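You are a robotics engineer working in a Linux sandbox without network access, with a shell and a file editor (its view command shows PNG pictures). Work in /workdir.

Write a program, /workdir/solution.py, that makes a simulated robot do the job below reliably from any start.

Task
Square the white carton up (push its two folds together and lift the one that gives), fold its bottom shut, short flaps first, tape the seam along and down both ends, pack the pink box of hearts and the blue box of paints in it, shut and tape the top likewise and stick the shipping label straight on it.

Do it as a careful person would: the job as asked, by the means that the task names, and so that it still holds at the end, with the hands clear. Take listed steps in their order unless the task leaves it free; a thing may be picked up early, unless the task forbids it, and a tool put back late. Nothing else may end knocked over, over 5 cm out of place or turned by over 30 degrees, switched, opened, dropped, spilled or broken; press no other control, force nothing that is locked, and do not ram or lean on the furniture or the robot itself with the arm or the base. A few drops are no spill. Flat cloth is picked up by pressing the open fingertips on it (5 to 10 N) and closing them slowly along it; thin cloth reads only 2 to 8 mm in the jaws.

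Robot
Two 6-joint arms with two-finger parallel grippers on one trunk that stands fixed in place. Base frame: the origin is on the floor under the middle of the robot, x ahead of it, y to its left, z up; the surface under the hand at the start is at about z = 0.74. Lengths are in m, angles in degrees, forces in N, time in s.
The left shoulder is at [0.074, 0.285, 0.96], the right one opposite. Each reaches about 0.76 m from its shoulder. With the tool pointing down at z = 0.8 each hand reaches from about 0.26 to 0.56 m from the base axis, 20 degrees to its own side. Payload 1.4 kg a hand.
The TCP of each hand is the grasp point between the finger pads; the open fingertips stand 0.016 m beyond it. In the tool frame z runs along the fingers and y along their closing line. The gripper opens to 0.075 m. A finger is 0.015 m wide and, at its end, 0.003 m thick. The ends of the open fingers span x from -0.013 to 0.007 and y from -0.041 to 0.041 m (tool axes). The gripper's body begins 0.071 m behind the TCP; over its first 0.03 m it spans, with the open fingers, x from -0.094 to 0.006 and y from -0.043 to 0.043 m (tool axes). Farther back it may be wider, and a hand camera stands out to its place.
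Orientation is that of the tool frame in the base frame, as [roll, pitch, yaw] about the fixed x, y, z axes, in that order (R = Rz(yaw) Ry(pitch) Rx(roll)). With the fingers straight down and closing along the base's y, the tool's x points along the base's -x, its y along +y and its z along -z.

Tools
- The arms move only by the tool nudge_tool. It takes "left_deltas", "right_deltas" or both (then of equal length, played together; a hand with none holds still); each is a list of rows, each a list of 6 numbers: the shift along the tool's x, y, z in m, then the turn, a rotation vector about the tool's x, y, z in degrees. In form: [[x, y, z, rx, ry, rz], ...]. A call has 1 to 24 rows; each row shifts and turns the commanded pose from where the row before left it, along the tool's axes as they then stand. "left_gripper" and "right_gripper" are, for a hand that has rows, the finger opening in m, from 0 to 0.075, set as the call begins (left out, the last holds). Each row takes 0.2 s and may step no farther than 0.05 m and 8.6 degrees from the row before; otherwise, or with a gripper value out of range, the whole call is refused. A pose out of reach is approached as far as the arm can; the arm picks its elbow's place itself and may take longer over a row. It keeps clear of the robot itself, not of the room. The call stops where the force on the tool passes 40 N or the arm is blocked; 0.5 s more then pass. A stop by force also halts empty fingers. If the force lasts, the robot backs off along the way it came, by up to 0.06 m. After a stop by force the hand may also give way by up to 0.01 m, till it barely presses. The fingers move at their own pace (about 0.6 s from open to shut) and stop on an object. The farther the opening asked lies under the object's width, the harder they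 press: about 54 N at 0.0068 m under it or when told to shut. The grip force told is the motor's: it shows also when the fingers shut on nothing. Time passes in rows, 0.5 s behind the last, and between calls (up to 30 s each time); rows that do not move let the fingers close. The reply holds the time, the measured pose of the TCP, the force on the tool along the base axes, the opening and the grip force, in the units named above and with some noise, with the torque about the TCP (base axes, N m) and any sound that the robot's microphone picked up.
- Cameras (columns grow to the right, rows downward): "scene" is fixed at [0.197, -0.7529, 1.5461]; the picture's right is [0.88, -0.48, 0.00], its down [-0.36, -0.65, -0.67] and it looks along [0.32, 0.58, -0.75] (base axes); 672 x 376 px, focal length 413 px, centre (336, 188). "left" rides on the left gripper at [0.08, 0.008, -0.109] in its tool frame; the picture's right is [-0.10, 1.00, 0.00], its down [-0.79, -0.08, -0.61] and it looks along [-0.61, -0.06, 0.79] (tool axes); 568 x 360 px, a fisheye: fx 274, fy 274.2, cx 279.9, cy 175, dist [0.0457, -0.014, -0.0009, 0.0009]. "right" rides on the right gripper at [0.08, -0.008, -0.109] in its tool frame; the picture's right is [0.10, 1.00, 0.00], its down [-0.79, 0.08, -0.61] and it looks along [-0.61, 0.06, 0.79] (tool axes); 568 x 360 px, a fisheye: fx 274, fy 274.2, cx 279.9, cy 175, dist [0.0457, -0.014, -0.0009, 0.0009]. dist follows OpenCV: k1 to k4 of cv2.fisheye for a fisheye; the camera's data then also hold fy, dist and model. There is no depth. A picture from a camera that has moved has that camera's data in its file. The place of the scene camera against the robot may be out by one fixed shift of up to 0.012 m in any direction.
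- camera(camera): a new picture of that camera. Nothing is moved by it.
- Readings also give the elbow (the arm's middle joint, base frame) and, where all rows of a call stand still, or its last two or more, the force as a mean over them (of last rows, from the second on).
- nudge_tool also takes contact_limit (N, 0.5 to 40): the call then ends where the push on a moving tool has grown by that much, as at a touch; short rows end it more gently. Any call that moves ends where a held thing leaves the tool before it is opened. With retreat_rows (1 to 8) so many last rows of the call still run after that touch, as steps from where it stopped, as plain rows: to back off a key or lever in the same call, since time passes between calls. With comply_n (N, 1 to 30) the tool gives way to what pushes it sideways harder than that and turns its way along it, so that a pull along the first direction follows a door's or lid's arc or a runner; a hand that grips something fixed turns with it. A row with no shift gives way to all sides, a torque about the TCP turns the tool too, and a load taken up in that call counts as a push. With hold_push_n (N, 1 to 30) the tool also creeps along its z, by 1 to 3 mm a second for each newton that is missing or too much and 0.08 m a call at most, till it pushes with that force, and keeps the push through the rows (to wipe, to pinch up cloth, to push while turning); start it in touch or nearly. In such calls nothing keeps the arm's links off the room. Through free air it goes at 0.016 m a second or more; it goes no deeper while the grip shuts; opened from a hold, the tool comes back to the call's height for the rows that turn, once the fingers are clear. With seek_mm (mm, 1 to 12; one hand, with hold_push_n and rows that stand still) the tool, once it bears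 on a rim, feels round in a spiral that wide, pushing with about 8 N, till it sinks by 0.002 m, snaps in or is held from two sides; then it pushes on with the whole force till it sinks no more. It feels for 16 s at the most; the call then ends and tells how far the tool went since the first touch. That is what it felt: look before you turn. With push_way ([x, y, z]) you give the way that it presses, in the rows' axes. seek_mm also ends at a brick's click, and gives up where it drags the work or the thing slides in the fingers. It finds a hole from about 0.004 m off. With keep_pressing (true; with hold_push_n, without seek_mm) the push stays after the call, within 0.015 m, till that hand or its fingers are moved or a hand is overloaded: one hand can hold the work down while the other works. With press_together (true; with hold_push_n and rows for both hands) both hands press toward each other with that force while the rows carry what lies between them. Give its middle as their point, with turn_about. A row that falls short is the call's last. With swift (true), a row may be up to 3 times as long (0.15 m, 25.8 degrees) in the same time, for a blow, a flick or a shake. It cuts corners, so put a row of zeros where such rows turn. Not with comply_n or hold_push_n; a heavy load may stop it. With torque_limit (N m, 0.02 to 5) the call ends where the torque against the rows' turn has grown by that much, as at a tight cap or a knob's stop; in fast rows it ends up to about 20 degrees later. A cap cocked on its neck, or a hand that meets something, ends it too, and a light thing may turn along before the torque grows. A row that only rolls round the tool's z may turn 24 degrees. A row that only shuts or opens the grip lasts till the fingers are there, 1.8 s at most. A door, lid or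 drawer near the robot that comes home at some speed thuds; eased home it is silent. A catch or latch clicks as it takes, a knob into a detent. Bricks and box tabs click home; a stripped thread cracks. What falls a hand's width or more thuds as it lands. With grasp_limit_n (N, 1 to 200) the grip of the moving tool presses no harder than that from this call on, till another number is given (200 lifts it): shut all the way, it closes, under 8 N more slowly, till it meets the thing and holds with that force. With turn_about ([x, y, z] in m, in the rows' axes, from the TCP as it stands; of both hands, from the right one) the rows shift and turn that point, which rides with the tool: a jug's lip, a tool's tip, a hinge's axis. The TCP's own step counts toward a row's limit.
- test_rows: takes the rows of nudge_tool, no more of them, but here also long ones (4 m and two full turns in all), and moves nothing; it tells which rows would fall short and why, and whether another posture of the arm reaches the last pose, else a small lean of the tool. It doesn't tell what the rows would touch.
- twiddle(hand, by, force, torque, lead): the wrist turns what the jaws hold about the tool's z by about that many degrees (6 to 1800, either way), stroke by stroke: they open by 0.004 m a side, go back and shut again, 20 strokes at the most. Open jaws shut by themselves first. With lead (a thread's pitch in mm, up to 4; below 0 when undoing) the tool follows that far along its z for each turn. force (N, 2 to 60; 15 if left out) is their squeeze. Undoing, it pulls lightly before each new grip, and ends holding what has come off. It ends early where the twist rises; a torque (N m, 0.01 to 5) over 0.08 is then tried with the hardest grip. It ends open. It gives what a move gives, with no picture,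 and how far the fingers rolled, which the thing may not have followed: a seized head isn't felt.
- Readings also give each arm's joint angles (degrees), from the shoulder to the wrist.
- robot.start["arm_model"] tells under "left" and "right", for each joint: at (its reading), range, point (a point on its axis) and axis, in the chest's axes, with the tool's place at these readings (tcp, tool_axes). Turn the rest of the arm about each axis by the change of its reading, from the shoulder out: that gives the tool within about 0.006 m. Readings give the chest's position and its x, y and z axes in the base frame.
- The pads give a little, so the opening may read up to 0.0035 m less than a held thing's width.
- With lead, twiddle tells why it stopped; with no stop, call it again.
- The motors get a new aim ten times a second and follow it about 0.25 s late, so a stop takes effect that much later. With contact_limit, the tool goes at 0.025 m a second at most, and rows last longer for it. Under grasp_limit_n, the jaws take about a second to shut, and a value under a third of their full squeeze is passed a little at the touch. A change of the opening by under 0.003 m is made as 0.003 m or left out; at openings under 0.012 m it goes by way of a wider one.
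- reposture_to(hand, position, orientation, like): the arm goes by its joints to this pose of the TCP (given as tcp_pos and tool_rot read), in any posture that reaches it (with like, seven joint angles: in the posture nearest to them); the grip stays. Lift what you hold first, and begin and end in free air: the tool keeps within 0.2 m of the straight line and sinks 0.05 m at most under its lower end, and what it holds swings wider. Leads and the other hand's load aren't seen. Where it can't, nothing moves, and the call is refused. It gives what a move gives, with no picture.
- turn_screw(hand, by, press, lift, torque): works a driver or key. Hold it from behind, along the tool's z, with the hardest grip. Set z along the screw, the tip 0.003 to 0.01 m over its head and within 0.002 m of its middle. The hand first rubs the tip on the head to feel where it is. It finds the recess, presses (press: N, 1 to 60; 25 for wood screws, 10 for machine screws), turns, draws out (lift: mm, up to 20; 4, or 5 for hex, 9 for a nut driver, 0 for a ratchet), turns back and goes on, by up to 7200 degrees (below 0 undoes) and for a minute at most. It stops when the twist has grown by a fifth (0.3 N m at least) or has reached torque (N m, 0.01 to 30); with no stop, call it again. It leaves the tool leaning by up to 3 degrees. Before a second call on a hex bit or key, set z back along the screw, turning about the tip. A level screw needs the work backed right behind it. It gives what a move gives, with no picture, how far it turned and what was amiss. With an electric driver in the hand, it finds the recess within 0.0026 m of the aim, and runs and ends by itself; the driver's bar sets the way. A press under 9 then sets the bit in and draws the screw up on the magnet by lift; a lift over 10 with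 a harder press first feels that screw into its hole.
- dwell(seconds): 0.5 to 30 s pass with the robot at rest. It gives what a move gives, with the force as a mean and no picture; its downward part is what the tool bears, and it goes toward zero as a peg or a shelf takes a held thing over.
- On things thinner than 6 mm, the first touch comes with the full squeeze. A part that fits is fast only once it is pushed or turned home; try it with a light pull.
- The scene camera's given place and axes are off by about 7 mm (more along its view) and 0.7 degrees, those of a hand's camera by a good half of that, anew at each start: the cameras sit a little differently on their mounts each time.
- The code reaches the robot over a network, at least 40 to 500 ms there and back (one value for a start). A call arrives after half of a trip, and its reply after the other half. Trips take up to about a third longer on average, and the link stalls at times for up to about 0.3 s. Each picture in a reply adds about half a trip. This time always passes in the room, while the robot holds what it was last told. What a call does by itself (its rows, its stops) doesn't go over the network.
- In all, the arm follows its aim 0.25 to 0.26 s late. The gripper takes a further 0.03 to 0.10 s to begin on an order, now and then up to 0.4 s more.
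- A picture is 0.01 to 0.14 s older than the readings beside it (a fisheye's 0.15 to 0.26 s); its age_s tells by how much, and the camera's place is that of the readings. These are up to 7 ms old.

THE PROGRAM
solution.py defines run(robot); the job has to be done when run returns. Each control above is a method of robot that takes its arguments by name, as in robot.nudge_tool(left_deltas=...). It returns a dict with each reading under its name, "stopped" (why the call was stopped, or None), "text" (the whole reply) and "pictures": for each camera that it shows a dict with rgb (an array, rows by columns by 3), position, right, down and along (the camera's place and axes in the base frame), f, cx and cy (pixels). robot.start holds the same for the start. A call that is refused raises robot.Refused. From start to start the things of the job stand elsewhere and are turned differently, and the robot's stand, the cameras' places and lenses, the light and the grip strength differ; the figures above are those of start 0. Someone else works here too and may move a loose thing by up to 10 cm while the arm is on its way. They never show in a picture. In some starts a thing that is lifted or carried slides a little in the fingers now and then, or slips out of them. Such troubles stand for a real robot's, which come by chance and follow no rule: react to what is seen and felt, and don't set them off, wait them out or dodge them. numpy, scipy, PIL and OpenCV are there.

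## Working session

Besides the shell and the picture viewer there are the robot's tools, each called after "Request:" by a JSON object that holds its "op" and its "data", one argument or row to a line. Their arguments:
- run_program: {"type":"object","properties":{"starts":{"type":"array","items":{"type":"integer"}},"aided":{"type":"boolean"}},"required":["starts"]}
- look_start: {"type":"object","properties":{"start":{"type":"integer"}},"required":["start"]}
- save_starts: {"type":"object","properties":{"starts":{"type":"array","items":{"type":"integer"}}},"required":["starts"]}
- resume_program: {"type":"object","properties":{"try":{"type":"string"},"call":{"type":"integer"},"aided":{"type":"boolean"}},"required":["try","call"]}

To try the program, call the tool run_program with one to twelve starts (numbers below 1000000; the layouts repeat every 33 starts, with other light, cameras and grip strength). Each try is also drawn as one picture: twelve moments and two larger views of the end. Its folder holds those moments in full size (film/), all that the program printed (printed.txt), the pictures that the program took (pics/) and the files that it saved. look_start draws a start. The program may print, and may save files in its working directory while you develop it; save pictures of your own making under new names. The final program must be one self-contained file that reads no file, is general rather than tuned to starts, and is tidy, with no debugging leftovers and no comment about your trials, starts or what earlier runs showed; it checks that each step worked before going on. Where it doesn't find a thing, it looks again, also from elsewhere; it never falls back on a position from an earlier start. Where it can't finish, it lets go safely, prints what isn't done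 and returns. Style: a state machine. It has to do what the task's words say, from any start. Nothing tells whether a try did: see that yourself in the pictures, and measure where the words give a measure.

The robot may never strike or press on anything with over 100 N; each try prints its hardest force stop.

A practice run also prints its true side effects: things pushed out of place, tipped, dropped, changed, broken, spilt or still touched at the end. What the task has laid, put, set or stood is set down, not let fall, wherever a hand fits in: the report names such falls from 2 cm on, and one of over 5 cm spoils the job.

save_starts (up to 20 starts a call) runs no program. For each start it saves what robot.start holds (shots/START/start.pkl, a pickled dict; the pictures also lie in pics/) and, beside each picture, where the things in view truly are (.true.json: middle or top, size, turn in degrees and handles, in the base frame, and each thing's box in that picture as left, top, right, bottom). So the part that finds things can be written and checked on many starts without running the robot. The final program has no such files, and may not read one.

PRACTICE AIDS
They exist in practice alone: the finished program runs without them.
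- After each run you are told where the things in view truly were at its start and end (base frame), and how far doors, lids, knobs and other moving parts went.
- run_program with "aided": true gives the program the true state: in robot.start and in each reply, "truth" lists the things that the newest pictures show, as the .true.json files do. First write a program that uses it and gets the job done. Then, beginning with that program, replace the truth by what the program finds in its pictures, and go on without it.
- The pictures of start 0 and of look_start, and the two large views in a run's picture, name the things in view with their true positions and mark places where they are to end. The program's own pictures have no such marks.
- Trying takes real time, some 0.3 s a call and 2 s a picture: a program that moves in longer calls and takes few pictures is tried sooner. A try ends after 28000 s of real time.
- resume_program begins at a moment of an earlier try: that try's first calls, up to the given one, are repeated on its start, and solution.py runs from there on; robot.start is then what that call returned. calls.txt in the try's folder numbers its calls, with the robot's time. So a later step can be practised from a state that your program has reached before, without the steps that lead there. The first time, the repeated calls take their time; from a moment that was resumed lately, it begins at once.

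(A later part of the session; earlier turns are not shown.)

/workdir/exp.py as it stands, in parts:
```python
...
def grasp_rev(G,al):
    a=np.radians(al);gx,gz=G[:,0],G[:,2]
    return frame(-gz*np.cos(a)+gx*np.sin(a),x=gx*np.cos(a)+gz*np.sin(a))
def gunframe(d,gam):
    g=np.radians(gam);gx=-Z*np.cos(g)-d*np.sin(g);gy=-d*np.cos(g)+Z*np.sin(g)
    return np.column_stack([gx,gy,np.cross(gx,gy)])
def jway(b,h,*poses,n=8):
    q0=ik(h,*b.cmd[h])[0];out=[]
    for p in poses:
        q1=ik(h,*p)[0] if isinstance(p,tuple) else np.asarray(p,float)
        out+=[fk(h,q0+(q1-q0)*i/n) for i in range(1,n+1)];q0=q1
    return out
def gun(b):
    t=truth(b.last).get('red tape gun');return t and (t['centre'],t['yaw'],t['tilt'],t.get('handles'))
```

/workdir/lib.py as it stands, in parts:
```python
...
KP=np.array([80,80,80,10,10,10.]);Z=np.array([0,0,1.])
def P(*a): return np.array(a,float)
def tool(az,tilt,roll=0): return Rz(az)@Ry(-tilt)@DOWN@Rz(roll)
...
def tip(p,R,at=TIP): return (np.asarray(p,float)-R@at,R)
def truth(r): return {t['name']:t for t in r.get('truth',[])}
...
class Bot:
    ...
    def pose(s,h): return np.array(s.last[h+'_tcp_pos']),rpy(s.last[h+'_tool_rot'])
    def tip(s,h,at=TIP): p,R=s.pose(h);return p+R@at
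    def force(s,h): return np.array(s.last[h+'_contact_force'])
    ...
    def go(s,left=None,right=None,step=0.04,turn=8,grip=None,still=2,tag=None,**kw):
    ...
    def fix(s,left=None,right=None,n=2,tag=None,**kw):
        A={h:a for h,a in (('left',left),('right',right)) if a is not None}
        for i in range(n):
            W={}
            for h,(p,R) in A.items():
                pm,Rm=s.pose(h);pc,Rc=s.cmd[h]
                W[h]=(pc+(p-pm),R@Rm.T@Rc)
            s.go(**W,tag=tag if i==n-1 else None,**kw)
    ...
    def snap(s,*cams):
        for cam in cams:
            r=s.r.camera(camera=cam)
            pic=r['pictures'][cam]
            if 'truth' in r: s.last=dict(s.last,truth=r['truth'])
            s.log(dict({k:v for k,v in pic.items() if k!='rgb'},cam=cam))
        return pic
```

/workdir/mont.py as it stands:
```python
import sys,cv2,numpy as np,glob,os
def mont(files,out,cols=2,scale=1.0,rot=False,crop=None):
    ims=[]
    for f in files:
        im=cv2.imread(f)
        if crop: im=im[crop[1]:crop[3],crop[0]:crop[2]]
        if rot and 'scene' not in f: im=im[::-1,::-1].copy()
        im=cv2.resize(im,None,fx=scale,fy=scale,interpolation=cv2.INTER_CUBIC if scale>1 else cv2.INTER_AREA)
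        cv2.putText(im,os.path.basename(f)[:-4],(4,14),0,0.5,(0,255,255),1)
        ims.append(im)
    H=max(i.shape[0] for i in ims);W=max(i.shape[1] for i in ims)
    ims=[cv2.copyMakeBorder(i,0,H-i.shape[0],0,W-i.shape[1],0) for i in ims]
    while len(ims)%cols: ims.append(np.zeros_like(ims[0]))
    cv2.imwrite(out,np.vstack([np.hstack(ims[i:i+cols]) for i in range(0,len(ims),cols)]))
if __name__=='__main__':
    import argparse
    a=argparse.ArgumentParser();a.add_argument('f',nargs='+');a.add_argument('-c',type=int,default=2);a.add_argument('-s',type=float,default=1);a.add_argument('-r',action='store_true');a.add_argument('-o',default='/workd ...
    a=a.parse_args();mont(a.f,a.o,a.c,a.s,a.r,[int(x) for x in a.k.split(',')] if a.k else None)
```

```bash
cd /workdir; ls runs/021_start18/pics | grep png; python3 mont.py runs/021_start18/pics/{007_right,010_right,016_right,017_scene,020_scene,021_left}.png -c 2 -r
```

```text
000_left.png
000_right.png
000_scene.png
009_right.png
013_right.png
015_right.png
016_scene.png
020_right.png
021_scene.png
022_left.png
024_scene.png
025_left.png[ WARN:0@0.012] global loadsave.cpp:275 findDecoder imread_('runs/021_start18/pics/007_right.png'): can't open/read file: check file path/integrity
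Traceback (most recent call last):
  File "/workdir/mont.py", line 18, in <module>
    a=a.parse_args();mont(a.f,a.o,a.c,a.s,a.r,[int(x) for x in a.k.split(',')] if a.k else None)
                     ~~~~^^^^^^^^^^^^^^^^^^^^^^^^^^^^^^^^^^^^^^^^^^^^^^^^^^^^^^^^^^^^^^^^^^^^^^^
  File "/workdir/mont.py", line 7, in mont
    if rot and 'scene' not in f: im=im[::-1,::-1].copy()
                                    ~~^^^^^^^^^^^
TypeError: 'NoneType' object is not subscriptable
```

View /workdir/v/m.png

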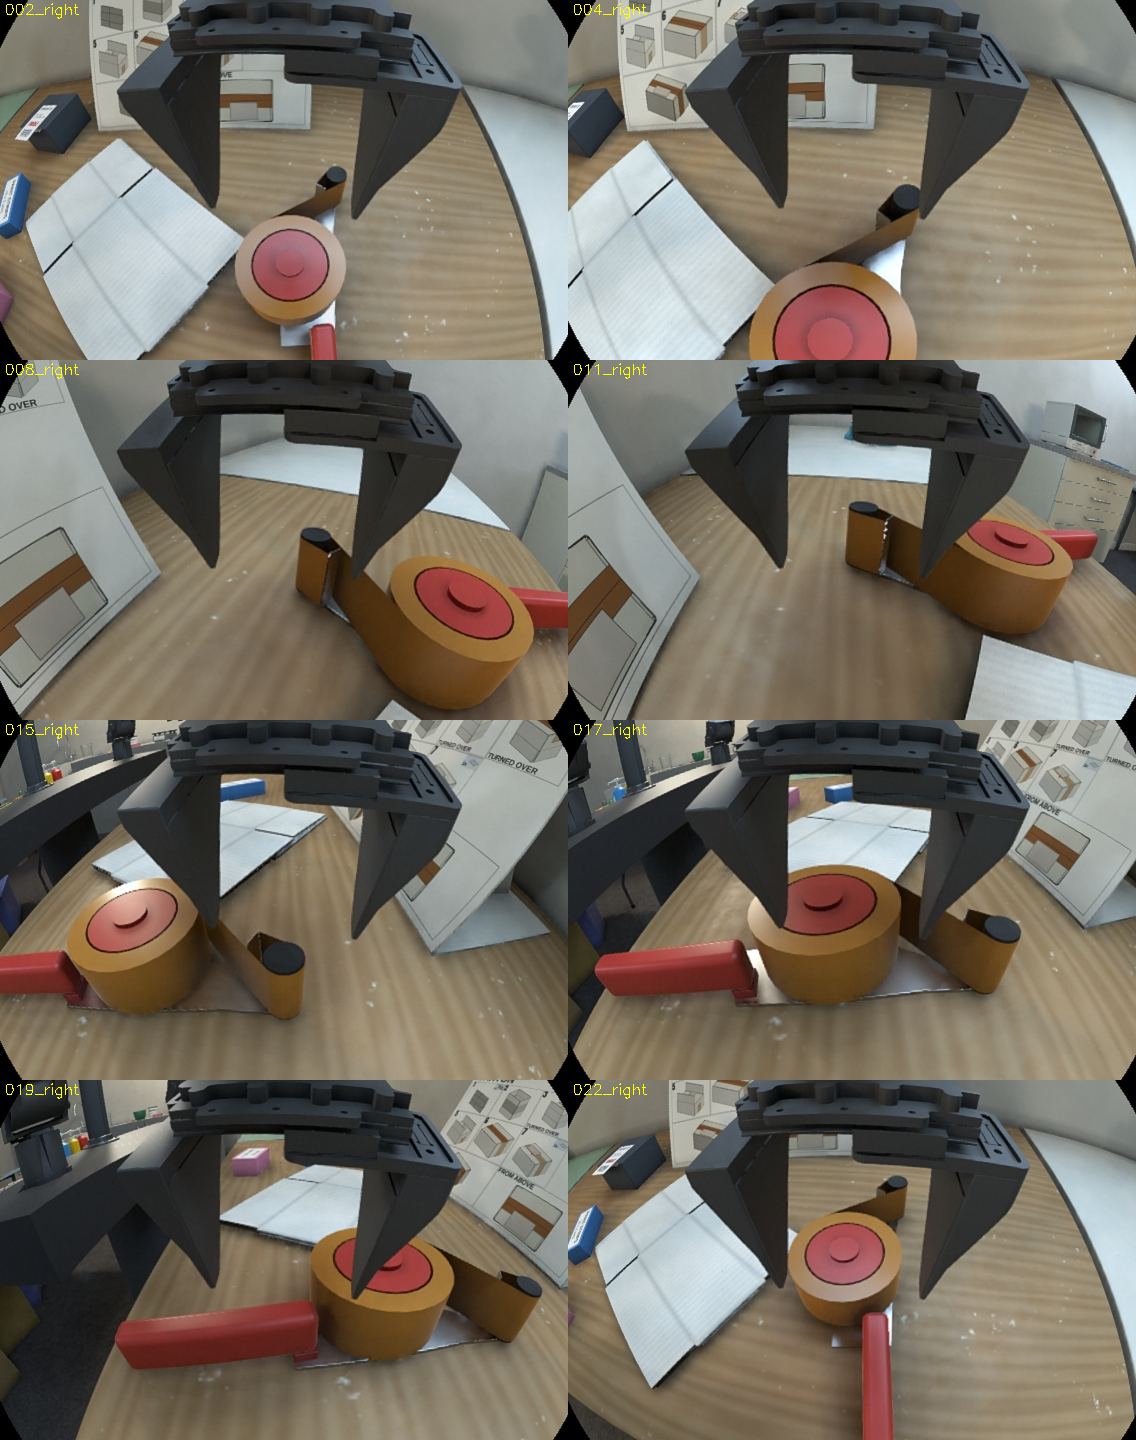

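```bash
cd /workdir; python3 mont.py runs/021_start18/pics/{009_right,013_right,020_right,021_scene,024_scene,025_left}.png -c 2 -r -o v/n.png; cat runs/021_start18/calls.txt | tr '\n' ';'
```

```text
1 5.5 s nudge_tool;2 6.7 s nudge_tool;3 10.1 s nudge_tool;4 12.4 s nudge_tool;5 14.0 s nudge_tool;6 15.5 s nudge_tool;7 15.8 s camera;8 17.7 s nudge_tool;9 18.9 s nudge_tool;10 19.2 s camera;11 21.7 s nudge_tool;12 22.0 s camera;13 22.4 s camera;14 28.1 s nudge_tool;15 30.5 s nudge_tool;16 30.8 s camera;17 31.2 s camera;18 31.6 s camera;19 33.4 s nudge_tool;20 33.6 s camera;21 34.0 s camera;
```

View /workdir/v/n.png

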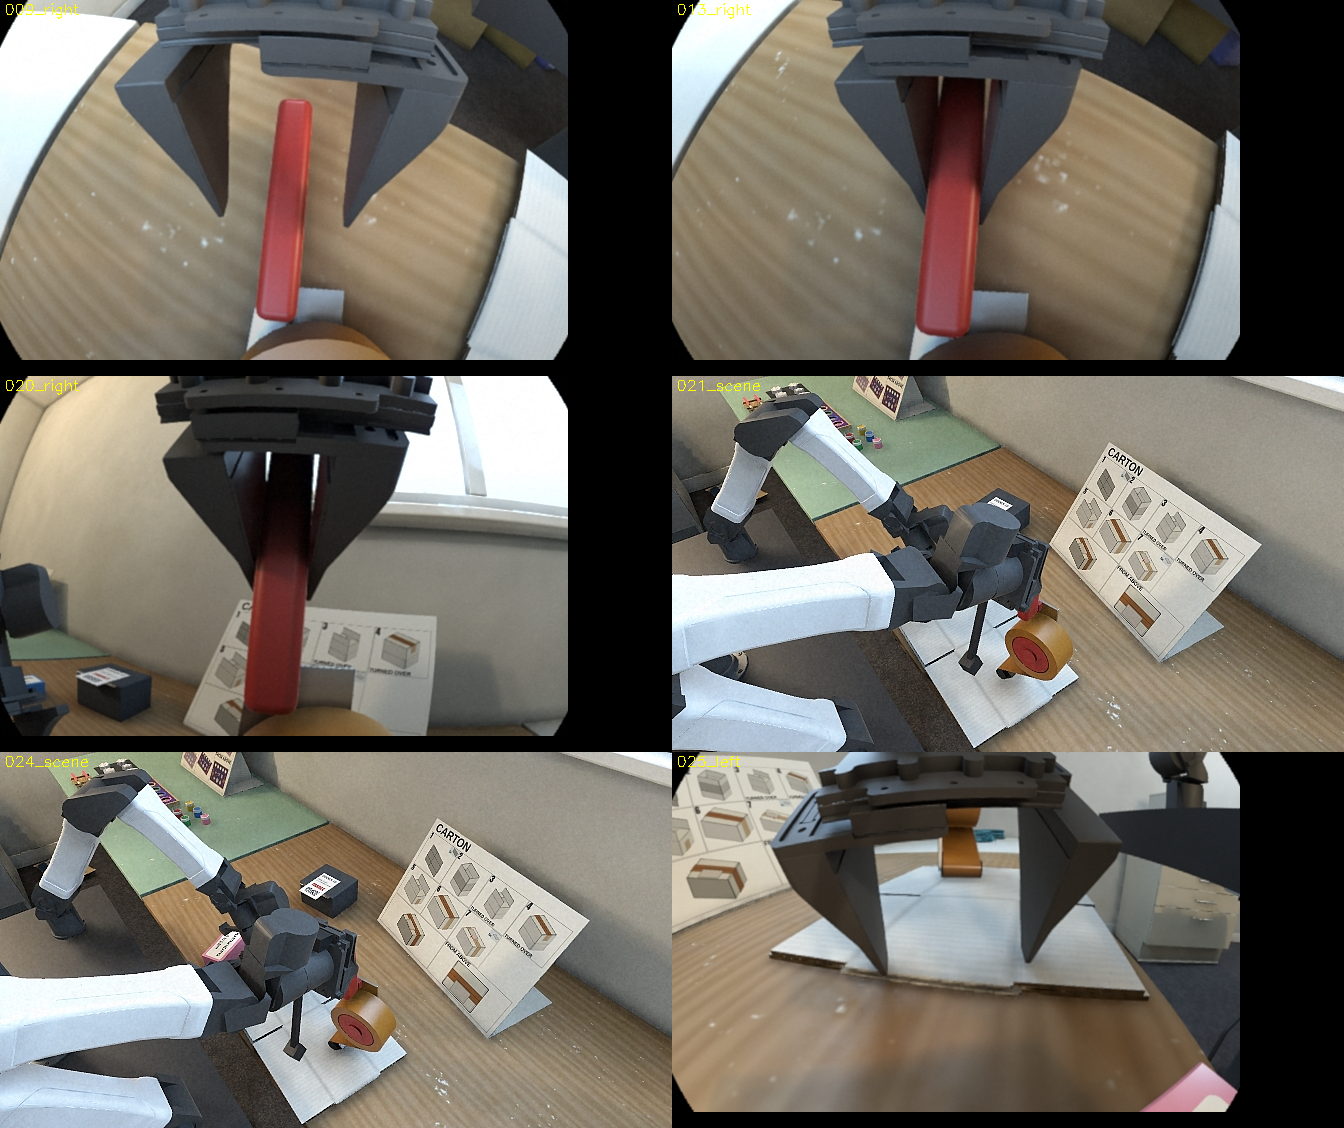

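```bash
cd /workdir
cat > solution.py <<'E'
import sys; sys.path.insert(0,'/workdir')
from exp import *
def run(robot):
    b=Bot(robot,('021_start18',21))
    print([k for k in truth(b.last)])
    d=P(-0.26,0.966,0)
    def at(p,gam): 
        G=gunframe(d,gam);return (p-0.19*G[:,0],grasp_rev(G,20))
    def rp(t):
        p,R=b.pose('right');print(t,(p+R@Ry(0)@P(0.2245*np.cos(np.radians(20)),0,0.2245*np.sin(np.radians(20)))).round(3),b.force('right'),b.last['right_ft_torque'],gun(b),[k for k in truth(b.last) if 'tape' in k])
    p0=P(0.40,-0.29,0.80)
    for s in (0.02,0.04,0.07,0.10,0.13):
        b.go(right=at(p0+d*s,5),step=0.01);rp(s)
    b.snap('scene','left')
    b.go(right=at(p0+d*0.13+Z*0.07,5),step=0.01);rp('up')
    b.snap('scene','left')
    b.go(right=at(p0+d*0.13+Z*0.12,5),step=0.01);rp('up')
    b.snap('scene','left')
E
```

```text
(no output)
```

Request:
{"op": "resume_program", "data": {
  "try": "021_start18",
  "call": 21,
  "aided": true
}}

```text
start 18: the program ran to its end; ended at 51 s after 13 calls; force stops 0; side effects: ro carton left is still touched; ro carton left bottom is still touched; ro gun is still touched; picture: runs/022_start18/film.png
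truly, at the start (base frame, m): white carton middle [0.378, -0.111, 0.742], turned -94.0 degrees; pink box of hearts middle [0.339, 0.121, 0.76], turned 117.0 degrees; white carton inside top [0.334, -0.108, 0.813], turned -94.0 degrees; blue box of paints middle [0.488, 0.243, 0.757], turned -82.0 degrees; shipping label middle [0.629, 0.124, 0.815], turned -79.0 degrees; white carton front bottom flap middle [0.292, -0.105, 0.742], turned to 0.0 degrees (shut 90.0, open 0.0); white carton left bottom flap middle [0.298, -0.076, 0.748], turned to 0.0 degrees (shut 90.0, open 0.0); white carton back bottom flap middle [0.283, -0.245, 0.751], turned to 0.0 degrees (shut 90.0, open 0.0); white carton left wall middle [0.38, -0.081, 0.748], turned to 2.0 degrees (shut 90.0, open 0.0); white carton back wall middle [0.37, -0.25, 0.751], turned to 178.0 degrees (shut 90.0, open 0.0); white carton right bottom flap middle [0.285, -0.275, 0.744], turned to -0.0 degrees (shut 90.0, open 0.0); white carton right wall middle [0.368, -0.281, 0.744], turned to 2.0 degrees (shut 90.0, open 0.0); white carton left top flap middle [0.463, -0.086, 0.748], turned to 0.0 degrees (shut 90.0, open 0.0); white carton front top flap middle [0.465, -0.116, 0.742], turned to 0.0 degrees (shut 90.0, open 0.0); white carton back top flap middle [0.456, -0.256, 0.751], turned to 0.0 degrees (shut 90.0, open 0.0); red tape gun middle [0.455, -0.464, 0.769], turned 21.0 degrees
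truly, at the end (base frame, m): white carton middle [0.379, -0.113, 0.742], turned -94.0 degrees; pink box of hearts middle [0.339, 0.121, 0.76], turned 117.0 degrees; white carton inside top [0.335, -0.11, 0.813], turned -94.0 degrees; blue box of paints middle [0.488, 0.243, 0.757], turned -82.0 degrees; shipping label middle [0.629, 0.124, 0.815], turned -79.0 degrees; white carton left wall middle [0.381, -0.083, 0.748], turned to 2.0 degrees (shut 90.0, open 0.0); white carton left bottom flap middle [0.299, -0.077, 0.748], turned to 0.2 degrees (shut 90.0, open 0.0); red tape gun middle [0.357, -0.181, 0.994], turned -96.0 degrees; white carton front bottom flap middle [0.293, -0.107, 0.742], turned to 0.1 degrees (shut 90.0, open 0.0); white carton left top flap middle [0.463, -0.088, 0.748], turned to 0.0 degrees (shut 90.0, open 0.0); white carton front top flap middle [0.465, -0.119, 0.742], turned to 0.1 degrees (shut 90.0, open 0.0); white carton back wall middle [0.37, -0.253, 0.751], turned to 178.0 degrees (shut 90.0, open 0.0); white carton back bottom flap middle [0.284, -0.247, 0.751], turned to 0.0 degrees (shut 90.0, open 0.0); white carton back top flap middle [0.456, -0.258, 0.751], turned to 0.0 degrees (shut 90.0, open 0.0); white carton right wall middle [0.368, -0.283, 0.744], turned to 2.0 degrees (shut 90.0, open 0.0); white carton right bottom flap middle [0.286, -0.277, 0.744], turned to -0.0 degrees (shut 90.0, open 0.0)
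truly, parts that move: white carton front bottom flap turns from 90 (shut) to 0 (open) degrees: 0 at the start, 0 to 0.1 on the way, 0.1 at the end; white carton left bottom flap turns from 90 (shut) to 0 (open) degrees: 0 at the start, 0 to 0.3 on the way, 0.2 at the end; white carton back bottom flap turns from 90 (shut) to 0 (open) degrees: 0 at the start, 0 to 0 on the way, 0 at the end; white carton left wall turns from 90 (shut) to 0 (open) degrees: 2 at the start, 2 to 2 on the way, 2 at the end; white carton back wall turns from 90 (shut) to 0 (open) degrees: 178 at the start, 178 to 178 on the way, 178 at the end; white carton right bottom flap turns from 90 (shut) to 0 (open) degrees: -0 at the start, -0 to -0 on the way, -0 at the end; white carton right wall turns from 90 (shut) to 0 (open) degrees: 2 at the start, 2 to 2 on the way, 2 at the end; white carton left top flap turns from 90 (shut) to 0 (open) degrees: 0 at the start, 0 to 0 on the way, 0 at the end
['white carton', 'pink box of hearts', 'white carton inside', 'blue box of paints', 'shipping label', 'white carton left wall', 'white carton left bottom flap', 'red tape gun', 'white carton front bottom flap', 'white carton left top flap', 'white carton front top flap', 'white carton back wall', 'white carton back bottom flap', 'white carton right wall', 'white carton back top flap', 'white carton right bottom flap']
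0.02 [ 0.397 -0.274  0.768] [ 2.4 -1.   2.1] [0.05, 0.05, -0.02] ([0.403, -0.279, 0.91], -43.0, 93, [[0.392, -0.256, 1.002]]) ['red tape gun']
0.04 [ 0.393 -0.255  0.768] [ 2.9 -1.6  1.2] [0.1, 0.08, 0.05] ([0.398, -0.26, 0.91], -43.0, 93, [[0.387, -0.237, 1.002]]) ['red tape gun']
0.07 [ 0.385 -0.224  0.768] [ 1.9 -1.   1.5] [0.11, 0.14, 0.06] ([0.39, -0.229, 0.91], -41.0, 93, [[0.378, -0.207, 1.002]]) ['red tape gun']
0.1 [ 0.375 -0.196  0.768] [-0.6 -2.2  2. ] [0.04, 0.17, 0.05] ([0.379, -0.201, 0.91], -38.0, 94, [[0.367, -0.179, 1.001]]) ['red tape gun']
0.13 [ 0.371 -0.166  0.767] [-1.9 -2.6  0.9] [0.06, 0.14, 0.04] ([0.374, -0.173, 0.909], -33.0, 94, [[0.361, -0.151, 1.001]]) ['red tape gun']
up [ 0.336 -0.187  0.8  ] [ 0.5  0.5 -6.9] [0.17, -0.05, 0.0] ([0.355, -0.183, 0.939], -101.0, 87, [[0.352, -0.154, 1.03]]) ['red tape gun']
up [ 0.339 -0.184  0.854] [-0.2 -0.3 -5.9] [0.15, -0.05, 0.01] ([0.357, -0.181, 0.994], -96.0, 87, [[0.353, -0.153, 1.085]]) ['red tape gun']
```

```bash
cd /workdir; python3 mont.py $(ls runs/022_start18/pics/*.png | tail -6) -c 2 -r -o v/n.png
```

```text
(no output)
```

View /workdir/v/n.png

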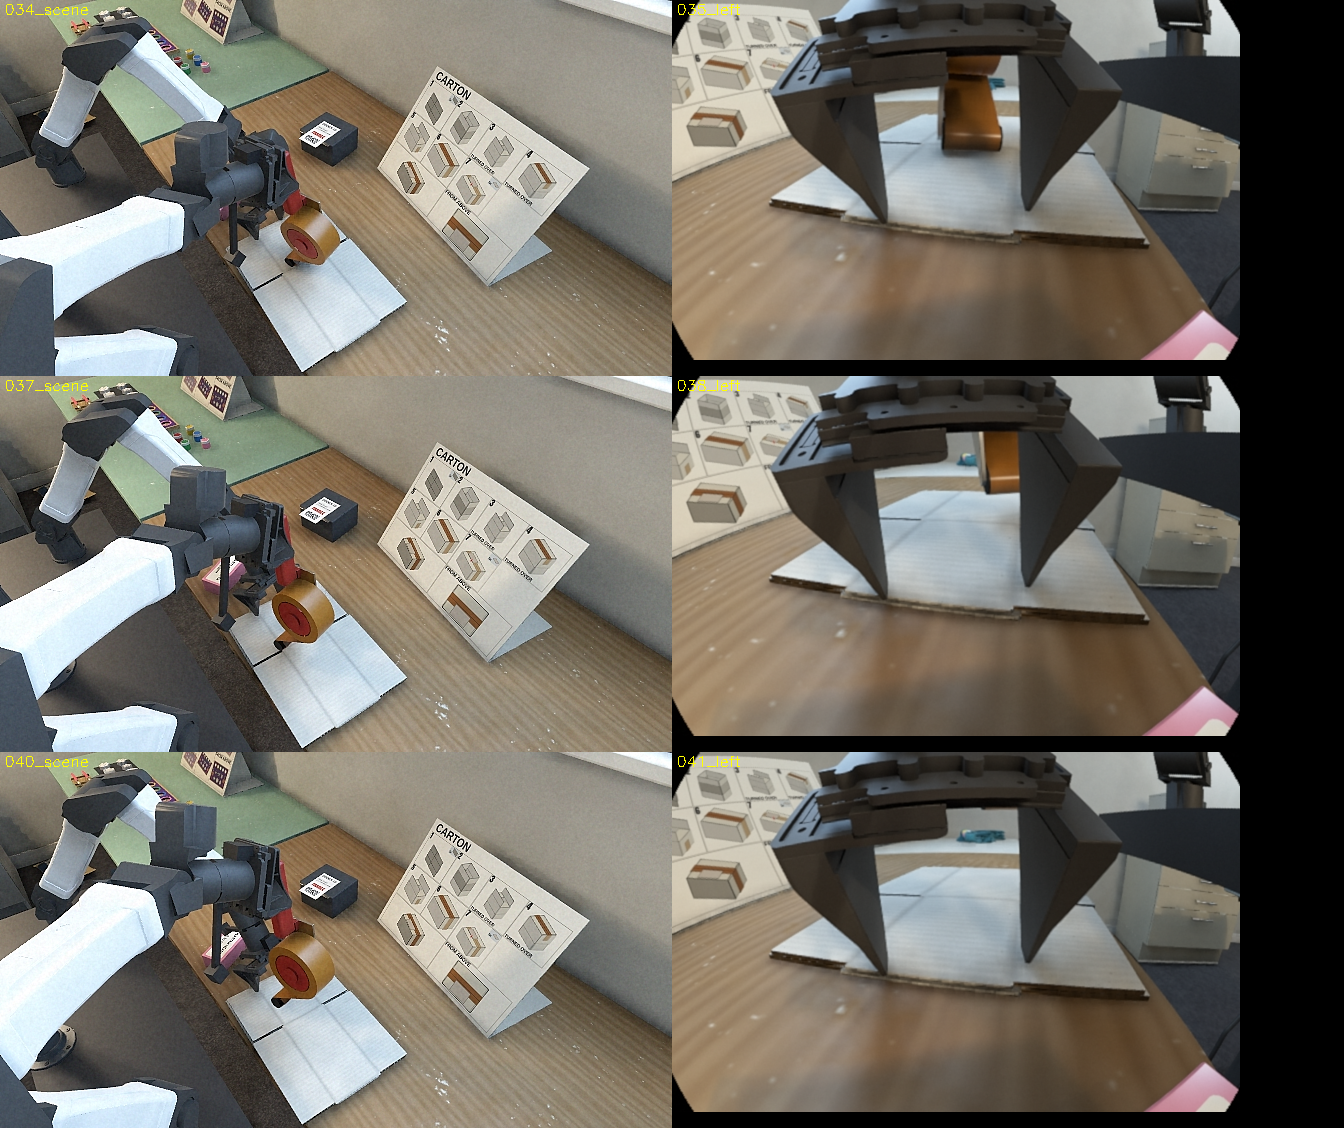

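```bash
cd /workdir; cat >> exp.py <<'E'
RLR=P(0.2245*np.cos(np.radians(20)),0,0.2245*np.sin(np.radians(20)))
CG=RLR*0.45
def gunat(p,d,gam,F=P(0,0,0),W=5.5):
    G=gunframe(d,gam);R=grasp_rev(G,20);pose=(p-R@RLR,R)
    q,m=ik('right',*pose)
    Wr=np.r_[F+W*Z,np.cross(R@RLR,F)+np.cross(R@CG,W*Z)]
    return fk('right',q+np.degrees(jac('right',q).T@Wr/KP))
def roller(b):
    p,R=b.pose('right');return p+R@RLR
E
cat > solution.py <<'E'
import sys; sys.path.insert(0,'/workdir')
from exp import *
def run(robot):
    b=Bot(robot,('022_start18',34))
    d=P(-0.26,0.966,0)
    def rp(t):
        print(t,roller(b).round(3),b.force('right'),gun(b)[1:3],truth(b.last)['white carton']['centre'])
    b.go(left=[tip(P(0.37,0.0,0.85),tool(-80,32)),tip(P(0.33,0.25,0.95),tool(-30,20))])
    p0=P(0.40,-0.29,0.766)
    for gam,F in ((-35,8),(0,18),(35,10),(62,8)):
        b.go(right=gunat(p0+Z*0.04,d,gam));rp('over')
        b.go(right=gunat(p0,d,gam,-Z*F),step=0.015);rp('press')
        b.go(right=gunat(p0+d*0.08,d,gam,-Z*F),step=0.01);rp(gam)
        b.snap('scene')
        b.go(right=gunat(p0+d*0.08+Z*0.05,d,gam),step=0.02);rp('up')
        b.snap('scene')
E
```

```text
(no output)
```

Request:
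{"op": "resume_program", "data": {
  "try": "022_start18",
  "call": 34,
  "aided": true
}}

```text
start 18: the program ran to its end; ended at 99 s after 25 calls; force stops 0; side effects: ro gun is still touched; picture: runs/023_start18/film.png
truly, at the start (base frame, m): white carton middle [0.378, -0.111, 0.742], turned -94.0 degrees; pink box of hearts middle [0.339, 0.121, 0.76], turned 117.0 degrees; white carton inside top [0.334, -0.108, 0.813], turned -94.0 degrees; blue box of paints middle [0.488, 0.243, 0.757], turned -82.0 degrees; shipping label middle [0.629, 0.124, 0.815], turned -79.0 degrees; white carton front bottom flap middle [0.292, -0.105, 0.742], turned to 0.0 degrees (shut 90.0, open 0.0); white carton left bottom flap middle [0.298, -0.076, 0.748], turned to 0.0 degrees (shut 90.0, open 0.0); white carton back bottom flap middle [0.283, -0.245, 0.751], turned to 0.0 degrees (shut 90.0, open 0.0); white carton left wall middle [0.38, -0.081, 0.748], turned to 2.0 degrees (shut 90.0, open 0.0); white carton back wall middle [0.37, -0.25, 0.751], turned to 178.0 degrees (shut 90.0, open 0.0); white carton right bottom flap middle [0.285, -0.275, 0.744], turned to -0.0 degrees (shut 90.0, open 0.0); white carton right wall middle [0.368, -0.281, 0.744], turned to 2.0 degrees (shut 90.0, open 0.0); white carton left top flap middle [0.463, -0.086, 0.748], turned to 0.0 degrees (shut 90.0, open 0.0); white carton front top flap middle [0.465, -0.116, 0.742], turned to 0.0 degrees (shut 90.0, open 0.0); white carton back top flap middle [0.456, -0.256, 0.751], turned to 0.0 degrees (shut 90.0, open 0.0); red tape gun middle [0.455, -0.464, 0.769], turned 21.0 degrees
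truly, at the end (base frame, m): white carton middle [0.379, -0.113, 0.742], turned -94.0 degrees; pink box of hearts middle [0.339, 0.121, 0.76], turned 117.0 degrees; white carton inside top [0.335, -0.11, 0.813], turned -94.0 degrees; blue box of paints middle [0.488, 0.243, 0.757], turned -82.0 degrees; shipping label middle [0.629, 0.124, 0.815], turned -79.0 degrees; red tape gun middle [0.355, -0.106, 0.892], turned -73.0 degrees; white carton left bottom flap middle [0.299, -0.077, 0.748], turned to 0.3 degrees (shut 90.0, open 0.0); white carton left wall middle [0.381, -0.083, 0.748], turned to 2.0 degrees (shut 90.0, open 0.0); white carton front bottom flap middle [0.293, -0.107, 0.742], turned to 0.1 degrees (shut 90.0, open 0.0); white carton left top flap middle [0.463, -0.088, 0.748], turned to 0.0 degrees (shut 90.0, open 0.0); white carton front top flap middle [0.465, -0.118, 0.742], turned to 0.1 degrees (shut 90.0, open 0.0); white carton back bottom flap middle [0.284, -0.247, 0.751], turned to 0.0 degrees (shut 90.0, open 0.0); white carton back wall middle [0.37, -0.252, 0.751], turned to 178.0 degrees (shut 90.0, open 0.0); white carton right bottom flap middle [0.286, -0.277, 0.744], turned to 0.0 degrees (shut 90.0, open 0.0); white carton right wall middle [0.368, -0.283, 0.744], turned to 2.0 degrees (shut 90.0, open 0.0); white carton back top flap middle [0.456, -0.258, 0.751], turned to 0.0 degrees (shut 90.0, open 0.0)
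truly, parts that move: white carton front bottom flap turns from 90 (shut) to 0 (open) degrees: 0 at the start, 0 to 0.1 on the way, 0.1 at the end; white carton left bottom flap turns from 90 (shut) to 0 (open) degrees: 0 at the start, 0 to 0.3 on the way, 0.3 at the end; white carton back bottom flap turns from 90 (shut) to 0 (open) degrees: 0 at the start, 0 to 0 on the way, 0 at the end; white carton left wall turns from 90 (shut) to 0 (open) degrees: 2 at the start, 2 to 2 on the way, 2 at the end; white carton back wall turns from 90 (shut) to 0 (open) degrees: 178 at the start, 178 to 178 on the way, 178 at the end; white carton right bottom flap turns from 90 (shut) to 0 (open) degrees: -0 at the start, -0 to -0 on the way, 0 at the end; white carton right wall turns from 90 (shut) to 0 (open) degrees: 2 at the start, 2 to 2 on the way, 2 at the end; white carton left top flap turns from 90 (shut) to 0 (open) degrees: 0 at the start, 0 to 0 on the way, 0 at the end
over [ 0.393 -0.284  0.806] [-1.8  2.1 -3.8] (100.0, 92) [0.379, -0.113, 0.742]
press [ 0.399 -0.313  0.745] [-0.6 -0.4 -0.4] (101.0, 91) [0.379, -0.113, 0.745]
-35 [ 0.384 -0.237  0.748] [ 1.7 -2.8 -0.6] (99.0, 92) [0.379, -0.113, 0.742]
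up [ 0.378 -0.214  0.81 ] [ 0.7  0.2 -6.4] (99.0, 92) [0.379, -0.113, 0.742]
over [ 0.419 -0.288  0.822] [ 1.9 -1.7 -3.2] (15.0, 96) [0.379, -0.113, 0.742]
press [ 0.371 -0.272  0.755] [-1.6 -1.8 15. ] (98.0, 91) [0.379, -0.113, 0.745]
0 [ 0.366 -0.216  0.757] [ 1.5 -0.9 12.8] (44.0, 92) [0.379, -0.113, 0.742]
up [ 0.377 -0.212  0.814] [-1.8 -0.9 -5.6] (34.0, 93) [0.379, -0.113, 0.742]
over [ 0.407 -0.284  0.814] [ 0.6 -0.7 -2.5] (-68.0, 94) [0.379, -0.113, 0.742]
press [ 0.41  -0.284  0.779] [-0.8 -0.5  9.8] (-69.0, 95) [0.379, -0.113, 0.745]
35 [ 0.386 -0.231  0.781] [ 0.9 -3.3  8. ] (-71.0, 93) [0.379, -0.113, 0.742]
up [ 0.381 -0.209  0.809] [ 1.1 -0.5 -5.8] (-70.0, 92) [0.379, -0.113, 0.742]
over [ 0.403 -0.287  0.807] [-0.4 -0.3 -2.8] (-72.0, 92) [0.379, -0.113, 0.742]
press [ 0.402 -0.297  0.784] [-0.5  0.6  8.5] (-73.0, 91) [0.379, -0.113, 0.745]
62 [ 0.378 -0.23   0.786] [ 0.7 -3.6  6.3] (-74.0, 91) [0.379, -0.113, 0.745]
up [ 0.378 -0.22   0.813] [ 0.7 -0.9 -5.1] (-73.0, 91) [0.379, -0.113, 0.742]
```

```bash
cd /workdir; python3 mont.py $(ls runs/023_start18/pics/*.png | tail -8) -c 4 -k 150,100,470,376 -o v/n.png
```

```text
(no output)
```

View /workdir/v/n.png

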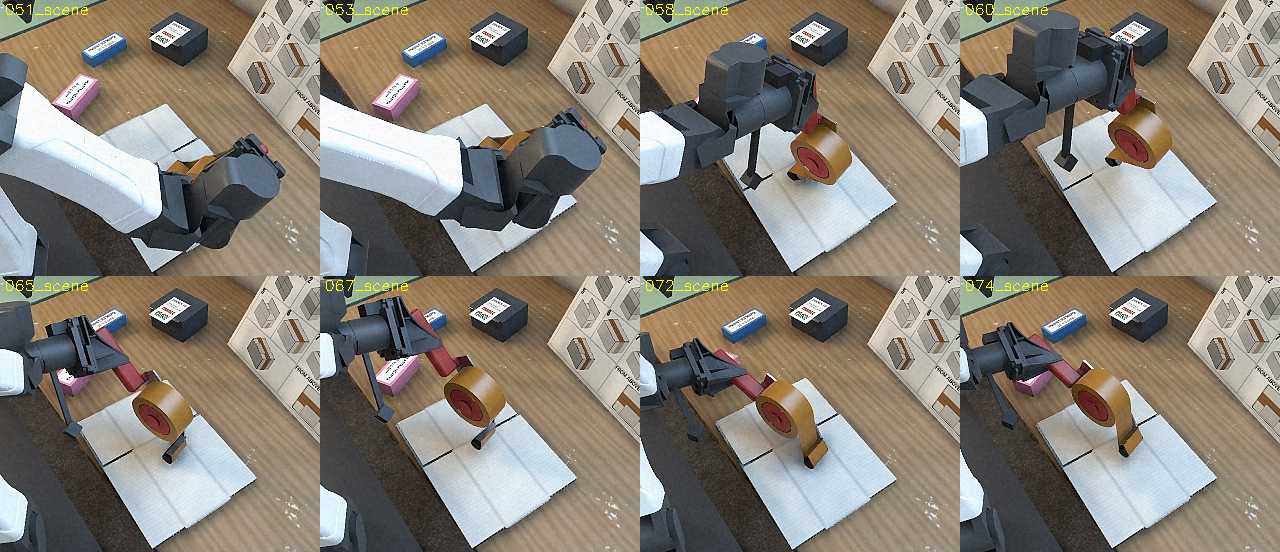

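```bash
cd /workdir; sed -i 's/^RLR=.*/RLR=grasp_rev(np.eye(3),20).T@P(0.219,-0.029,0)/' exp.py; cat > t1.py <<'E'
from exp import *
for az in (176,165,150):
  for gam in (-20,0,20,40,60):
    print(az,gam,[round(ik('right',*gunat(P(x,-0.08,0.766),Rz(az)[:,0],gam))[1]) for x in (0.46,0.40,0.34,0.3)])
E
python3 t1.py
```

```text
176 -20 [0, 13, 13, 14]
176 0 [19, 20, 22, 23]
176 20 [28, 31, 27, 22]
176 40 [21, 11, 5, 3]
176 60 [-11, -31, -73, -54]
165 -20 [17, 17, 18, 19]
165 0 [28, 29, 32, 34]
165 20 [42, 33, 23, 19]
165 40 [20, 11, 6, 5]
165 60 [-9, -13, -9, -3]
150 -20 [27, 28, 28, 29]
150 0 [43, 46, 34, 28]
150 20 [40, 30, 22, 19]
150 40 [25, 18, 14, 13]
150 60 [4, 5, 11, 14]
```

```bash
cd /workdir; cat > solution.py <<'E'
import sys; sys.path.insert(0,'/workdir')
from exp import *
def run(robot):
    b=Bot(robot,('023_start18',59))
    d=Rz(176)[:,0]
    def rp(t):
        print(t,roller(b).round(3),b.force('right'),gun(b)[1:3],truth(b.last)['white carton']['centre'])
    p0=P(0.43,-0.085,0.765)
    b.go(right=jway(b,'right',gunat(p0+Z*0.08,d,20)));
    for gam,F,s in ((15,10,0.12),(15,10,-0.06)):
        b.go(right=gunat(p0+Z*0.03,d,gam));rp('over')
        b.go(right=gunat(p0,d,gam,-Z*F),step=0.015);rp('press')
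        b.go(right=gunat(p0+d*s,d,gam,-Z*F),step=0.01);rp(gam)
        b.snap('scene')
        b.go(right=gunat(p0+d*s+Z*0.05,d,gam),step=0.02);rp('up')
        b.snap('scene')
    b.go(right=jway(b,'right',gunat(P(0.4,-0.25,0.9),Rz(110)[:,0],0)));b.snap('scene')
E
```

```text
(no output)
```

Request:
{"op": "resume_program", "data": {
  "try": "023_start18",
  "call": 59,
  "aided": true
}}

```text
start 18: the program ran to its end; ended at 129 s after 15 calls; force stops 0; side effects: ro gun is still touched; picture: runs/024_start18/film.png
truly, at the start (base frame, m): white carton middle [0.378, -0.111, 0.742], turned -94.0 degrees; pink box of hearts middle [0.339, 0.121, 0.76], turned 117.0 degrees; white carton inside top [0.334, -0.108, 0.813], turned -94.0 degrees; blue box of paints middle [0.488, 0.243, 0.757], turned -82.0 degrees; shipping label middle [0.629, 0.124, 0.815], turned -79.0 degrees; white carton front bottom flap middle [0.292, -0.105, 0.742], turned to 0.0 degrees (shut 90.0, open 0.0); white carton left bottom flap middle [0.298, -0.076, 0.748], turned to 0.0 degrees (shut 90.0, open 0.0); white carton back bottom flap middle [0.283, -0.245, 0.751], turned to 0.0 degrees (shut 90.0, open 0.0); white carton left wall middle [0.38, -0.081, 0.748], turned to 2.0 degrees (shut 90.0, open 0.0); white carton back wall middle [0.37, -0.25, 0.751], turned to 178.0 degrees (shut 90.0, open 0.0); white carton right bottom flap middle [0.285, -0.275, 0.744], turned to -0.0 degrees (shut 90.0, open 0.0); white carton right wall middle [0.368, -0.281, 0.744], turned to 2.0 degrees (shut 90.0, open 0.0); white carton left top flap middle [0.463, -0.086, 0.748], turned to 0.0 degrees (shut 90.0, open 0.0); white carton front top flap middle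 [0.465, -0.116, 0.742], turned to 0.0 degrees (shut 90.0, open 0.0); white carton back top flap middle [0.456, -0.256, 0.751], turned to 0.0 degrees (shut 90.0, open 0.0); red tape gun middle [0.455, -0.464, 0.769], turned 21.0 degrees
truly, at the end (base frame, m): white carton middle [0.356, -0.114, 0.742], turned -88.0 degrees; pink box of hearts middle [0.339, 0.121, 0.76], turned 117.0 degrees; white carton inside top [0.311, -0.115, 0.813], turned -88.0 degrees; blue box of paints middle [0.488, 0.243, 0.757], turned -82.0 degrees; shipping label middle [0.629, 0.124, 0.815], turned -79.0 degrees; red tape gun middle [0.419, -0.286, 1.042], turned 27.0 degrees; white carton back top flap middle [0.446, -0.251, 0.75], turned to 0.5 degrees (shut 90.0, open 0.0); white carton back wall middle [0.36, -0.254, 0.751], turned to 178.0 degrees (shut 90.0, open 0.0); white carton right wall middle [0.361, -0.284, 0.744], turned to 2.0 degrees (shut 90.0, open 0.0); white carton back bottom flap middle [0.273, -0.256, 0.751], turned to 0.0 degrees (shut 90.0, open 0.0); white carton left wall middle [0.355, -0.084, 0.748], turned to 2.0 degrees (shut 90.0, open 0.0); white carton left bottom flap middle [0.273, -0.086, 0.748], turned to 0.3 degrees (shut 90.0, open 0.0); label feeder middle [0.662, 0.13, 0.777], turned -79.0 degrees; white carton left top flap middle [0.438, -0.081, 0.748], turned to 0.4 degrees (shut 90.0, open 0.0); white carton front top flap middle [0.442, -0.111, 0.742], turned to -0.0 degrees (shut 90.0, open 0.0); white carton front bottom flap middle [0.27, -0.116, 0.742], turned to 0.1 degrees (shut 90.0, open 0.0)
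truly, parts that move: white carton front bottom flap turns from 90 (shut) to 0 (open) degrees: 0 at the start, 0 to 0.1 on the way, 0.1 at the end; white carton left bottom flap turns from 90 (shut) to 0 (open) degrees: 0 at the start, 0 to 0.3 on the way, 0.3 at the end; white carton back bottom flap turns from 90 (shut) to 0 (open) degrees: 0 at the start, 0 to 0 on the way, 0 at the end; white carton left wall turns from 90 (shut) to 0 (open) degrees: 2 at the start, 2 to 2 on the way, 2 at the end; white carton back wall turns from 90 (shut) to 0 (open) degrees: 178 at the start, 178 to 178 on the way, 178 at the end; white carton right bottom flap turns from 90 (shut) to 0 (open) degrees: -0 at the start, -0 to -0 on the way, 0 at the end; white carton right wall turns from 90 (shut) to 0 (open) degrees: 2 at the start, 2 to 2 on the way, 2 at the end; white carton left top flap turns from 90 (shut) to 0 (open) degrees: 0 at the start, 0 to 0.5 on the way, 0.4 at the end
over [ 0.427 -0.085  0.8  ] [ 0.   1.9 -3.2] (3.0, 92) [0.356, -0.114, 0.742]
press [ 0.412 -0.084  0.767] [-1.2  0.1  7. ] (6.0, 92) [0.356, -0.114, 0.742]
15 [ 0.321 -0.076  0.768] [ 2.9 -0.6  4.9] (4.0, 92) [0.356, -0.114, 0.742]
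up [ 0.311 -0.077  0.809] [-0.1  0.7 -6.2] (3.0, 92) [0.356, -0.114, 0.742]
over [ 0.423 -0.085  0.794] [-3.5 -0.3 -5.1] (3.0, 92) [0.356, -0.114, 0.742]
press [ 0.412 -0.084  0.767] [-1.9 -0.9  8.2] (6.0, 92) [0.356, -0.114, 0.742]
15 [ 0.459 -0.076  0.766] [-4.5  1.   5.4] (16.0, 94) [0.356, -0.114, 0.742]
up [ 0.486 -0.088  0.802] [-0.3  0.9 -5.9] (3.0, 92) [0.356, -0.114, 0.742]
```

```bash
cd /workdir; python3 mont.py $(ls runs/024_start18/pics/*.png | tail -5) -c 3 -k 150,100,470,376 -o v/n.png
```

```text
(no output)
```

View /workdir/v/n.png

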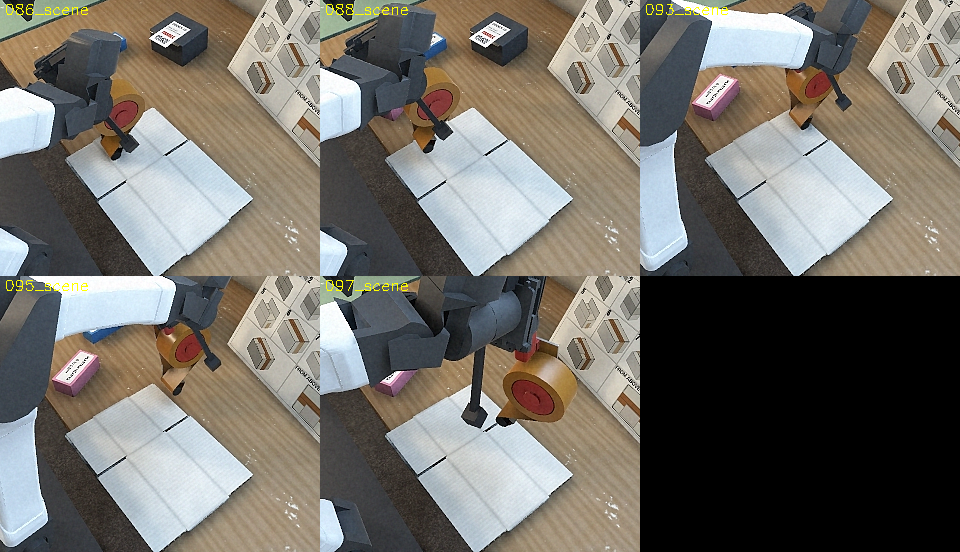

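```bash
cd /workdir
cat > solution.py <<'E'
import sys; sys.path.insert(0,'/workdir')
from exp import *
def run(robot):
    b=Bot(robot,('019_start18',37))
    def arc(h,d,a,r,R):
        a=np.radians(a);return tip(h+r*(np.sin(a)*d+np.cos(a)*Z),R)
    h=P(0.40,-0.085,0.915);d=P(0,1,0);R=tool(85,42)
    b.go(right=jway(b,'right',arc(h,d,-35,0.058,R)),grip={'right':0.03})
    b.fix(right=arc(h,d,-35,0.058,R),n=1,tag='pre')
    for a in (0,15,30,45,60,75,90):
        b.go(right=arc(h,d,a,0.052,R),step=0.01,tag=a)
    b.go(right=[arc(h,d,a,0.052,R) for a in (60,30,0,-20)],step=0.015,tag='rel')
    b.go(right=[arc(h,d,a,0.052,R) for a in (0,30,60,90)],step=0.015,tag='90')
    for a in (105,120,135,150):
        b.go(right=arc(h,d,a,0.05,tool(85,35)),step=0.01,tag=a)
    b.snap('right','scene')
    b.go(right=[arc(h,d,a,0.052,R) for a in (120,90,60,30,0)],step=0.015,tag='rel')
    b.snap('right','scene')
E
```

```text
(no output)
```

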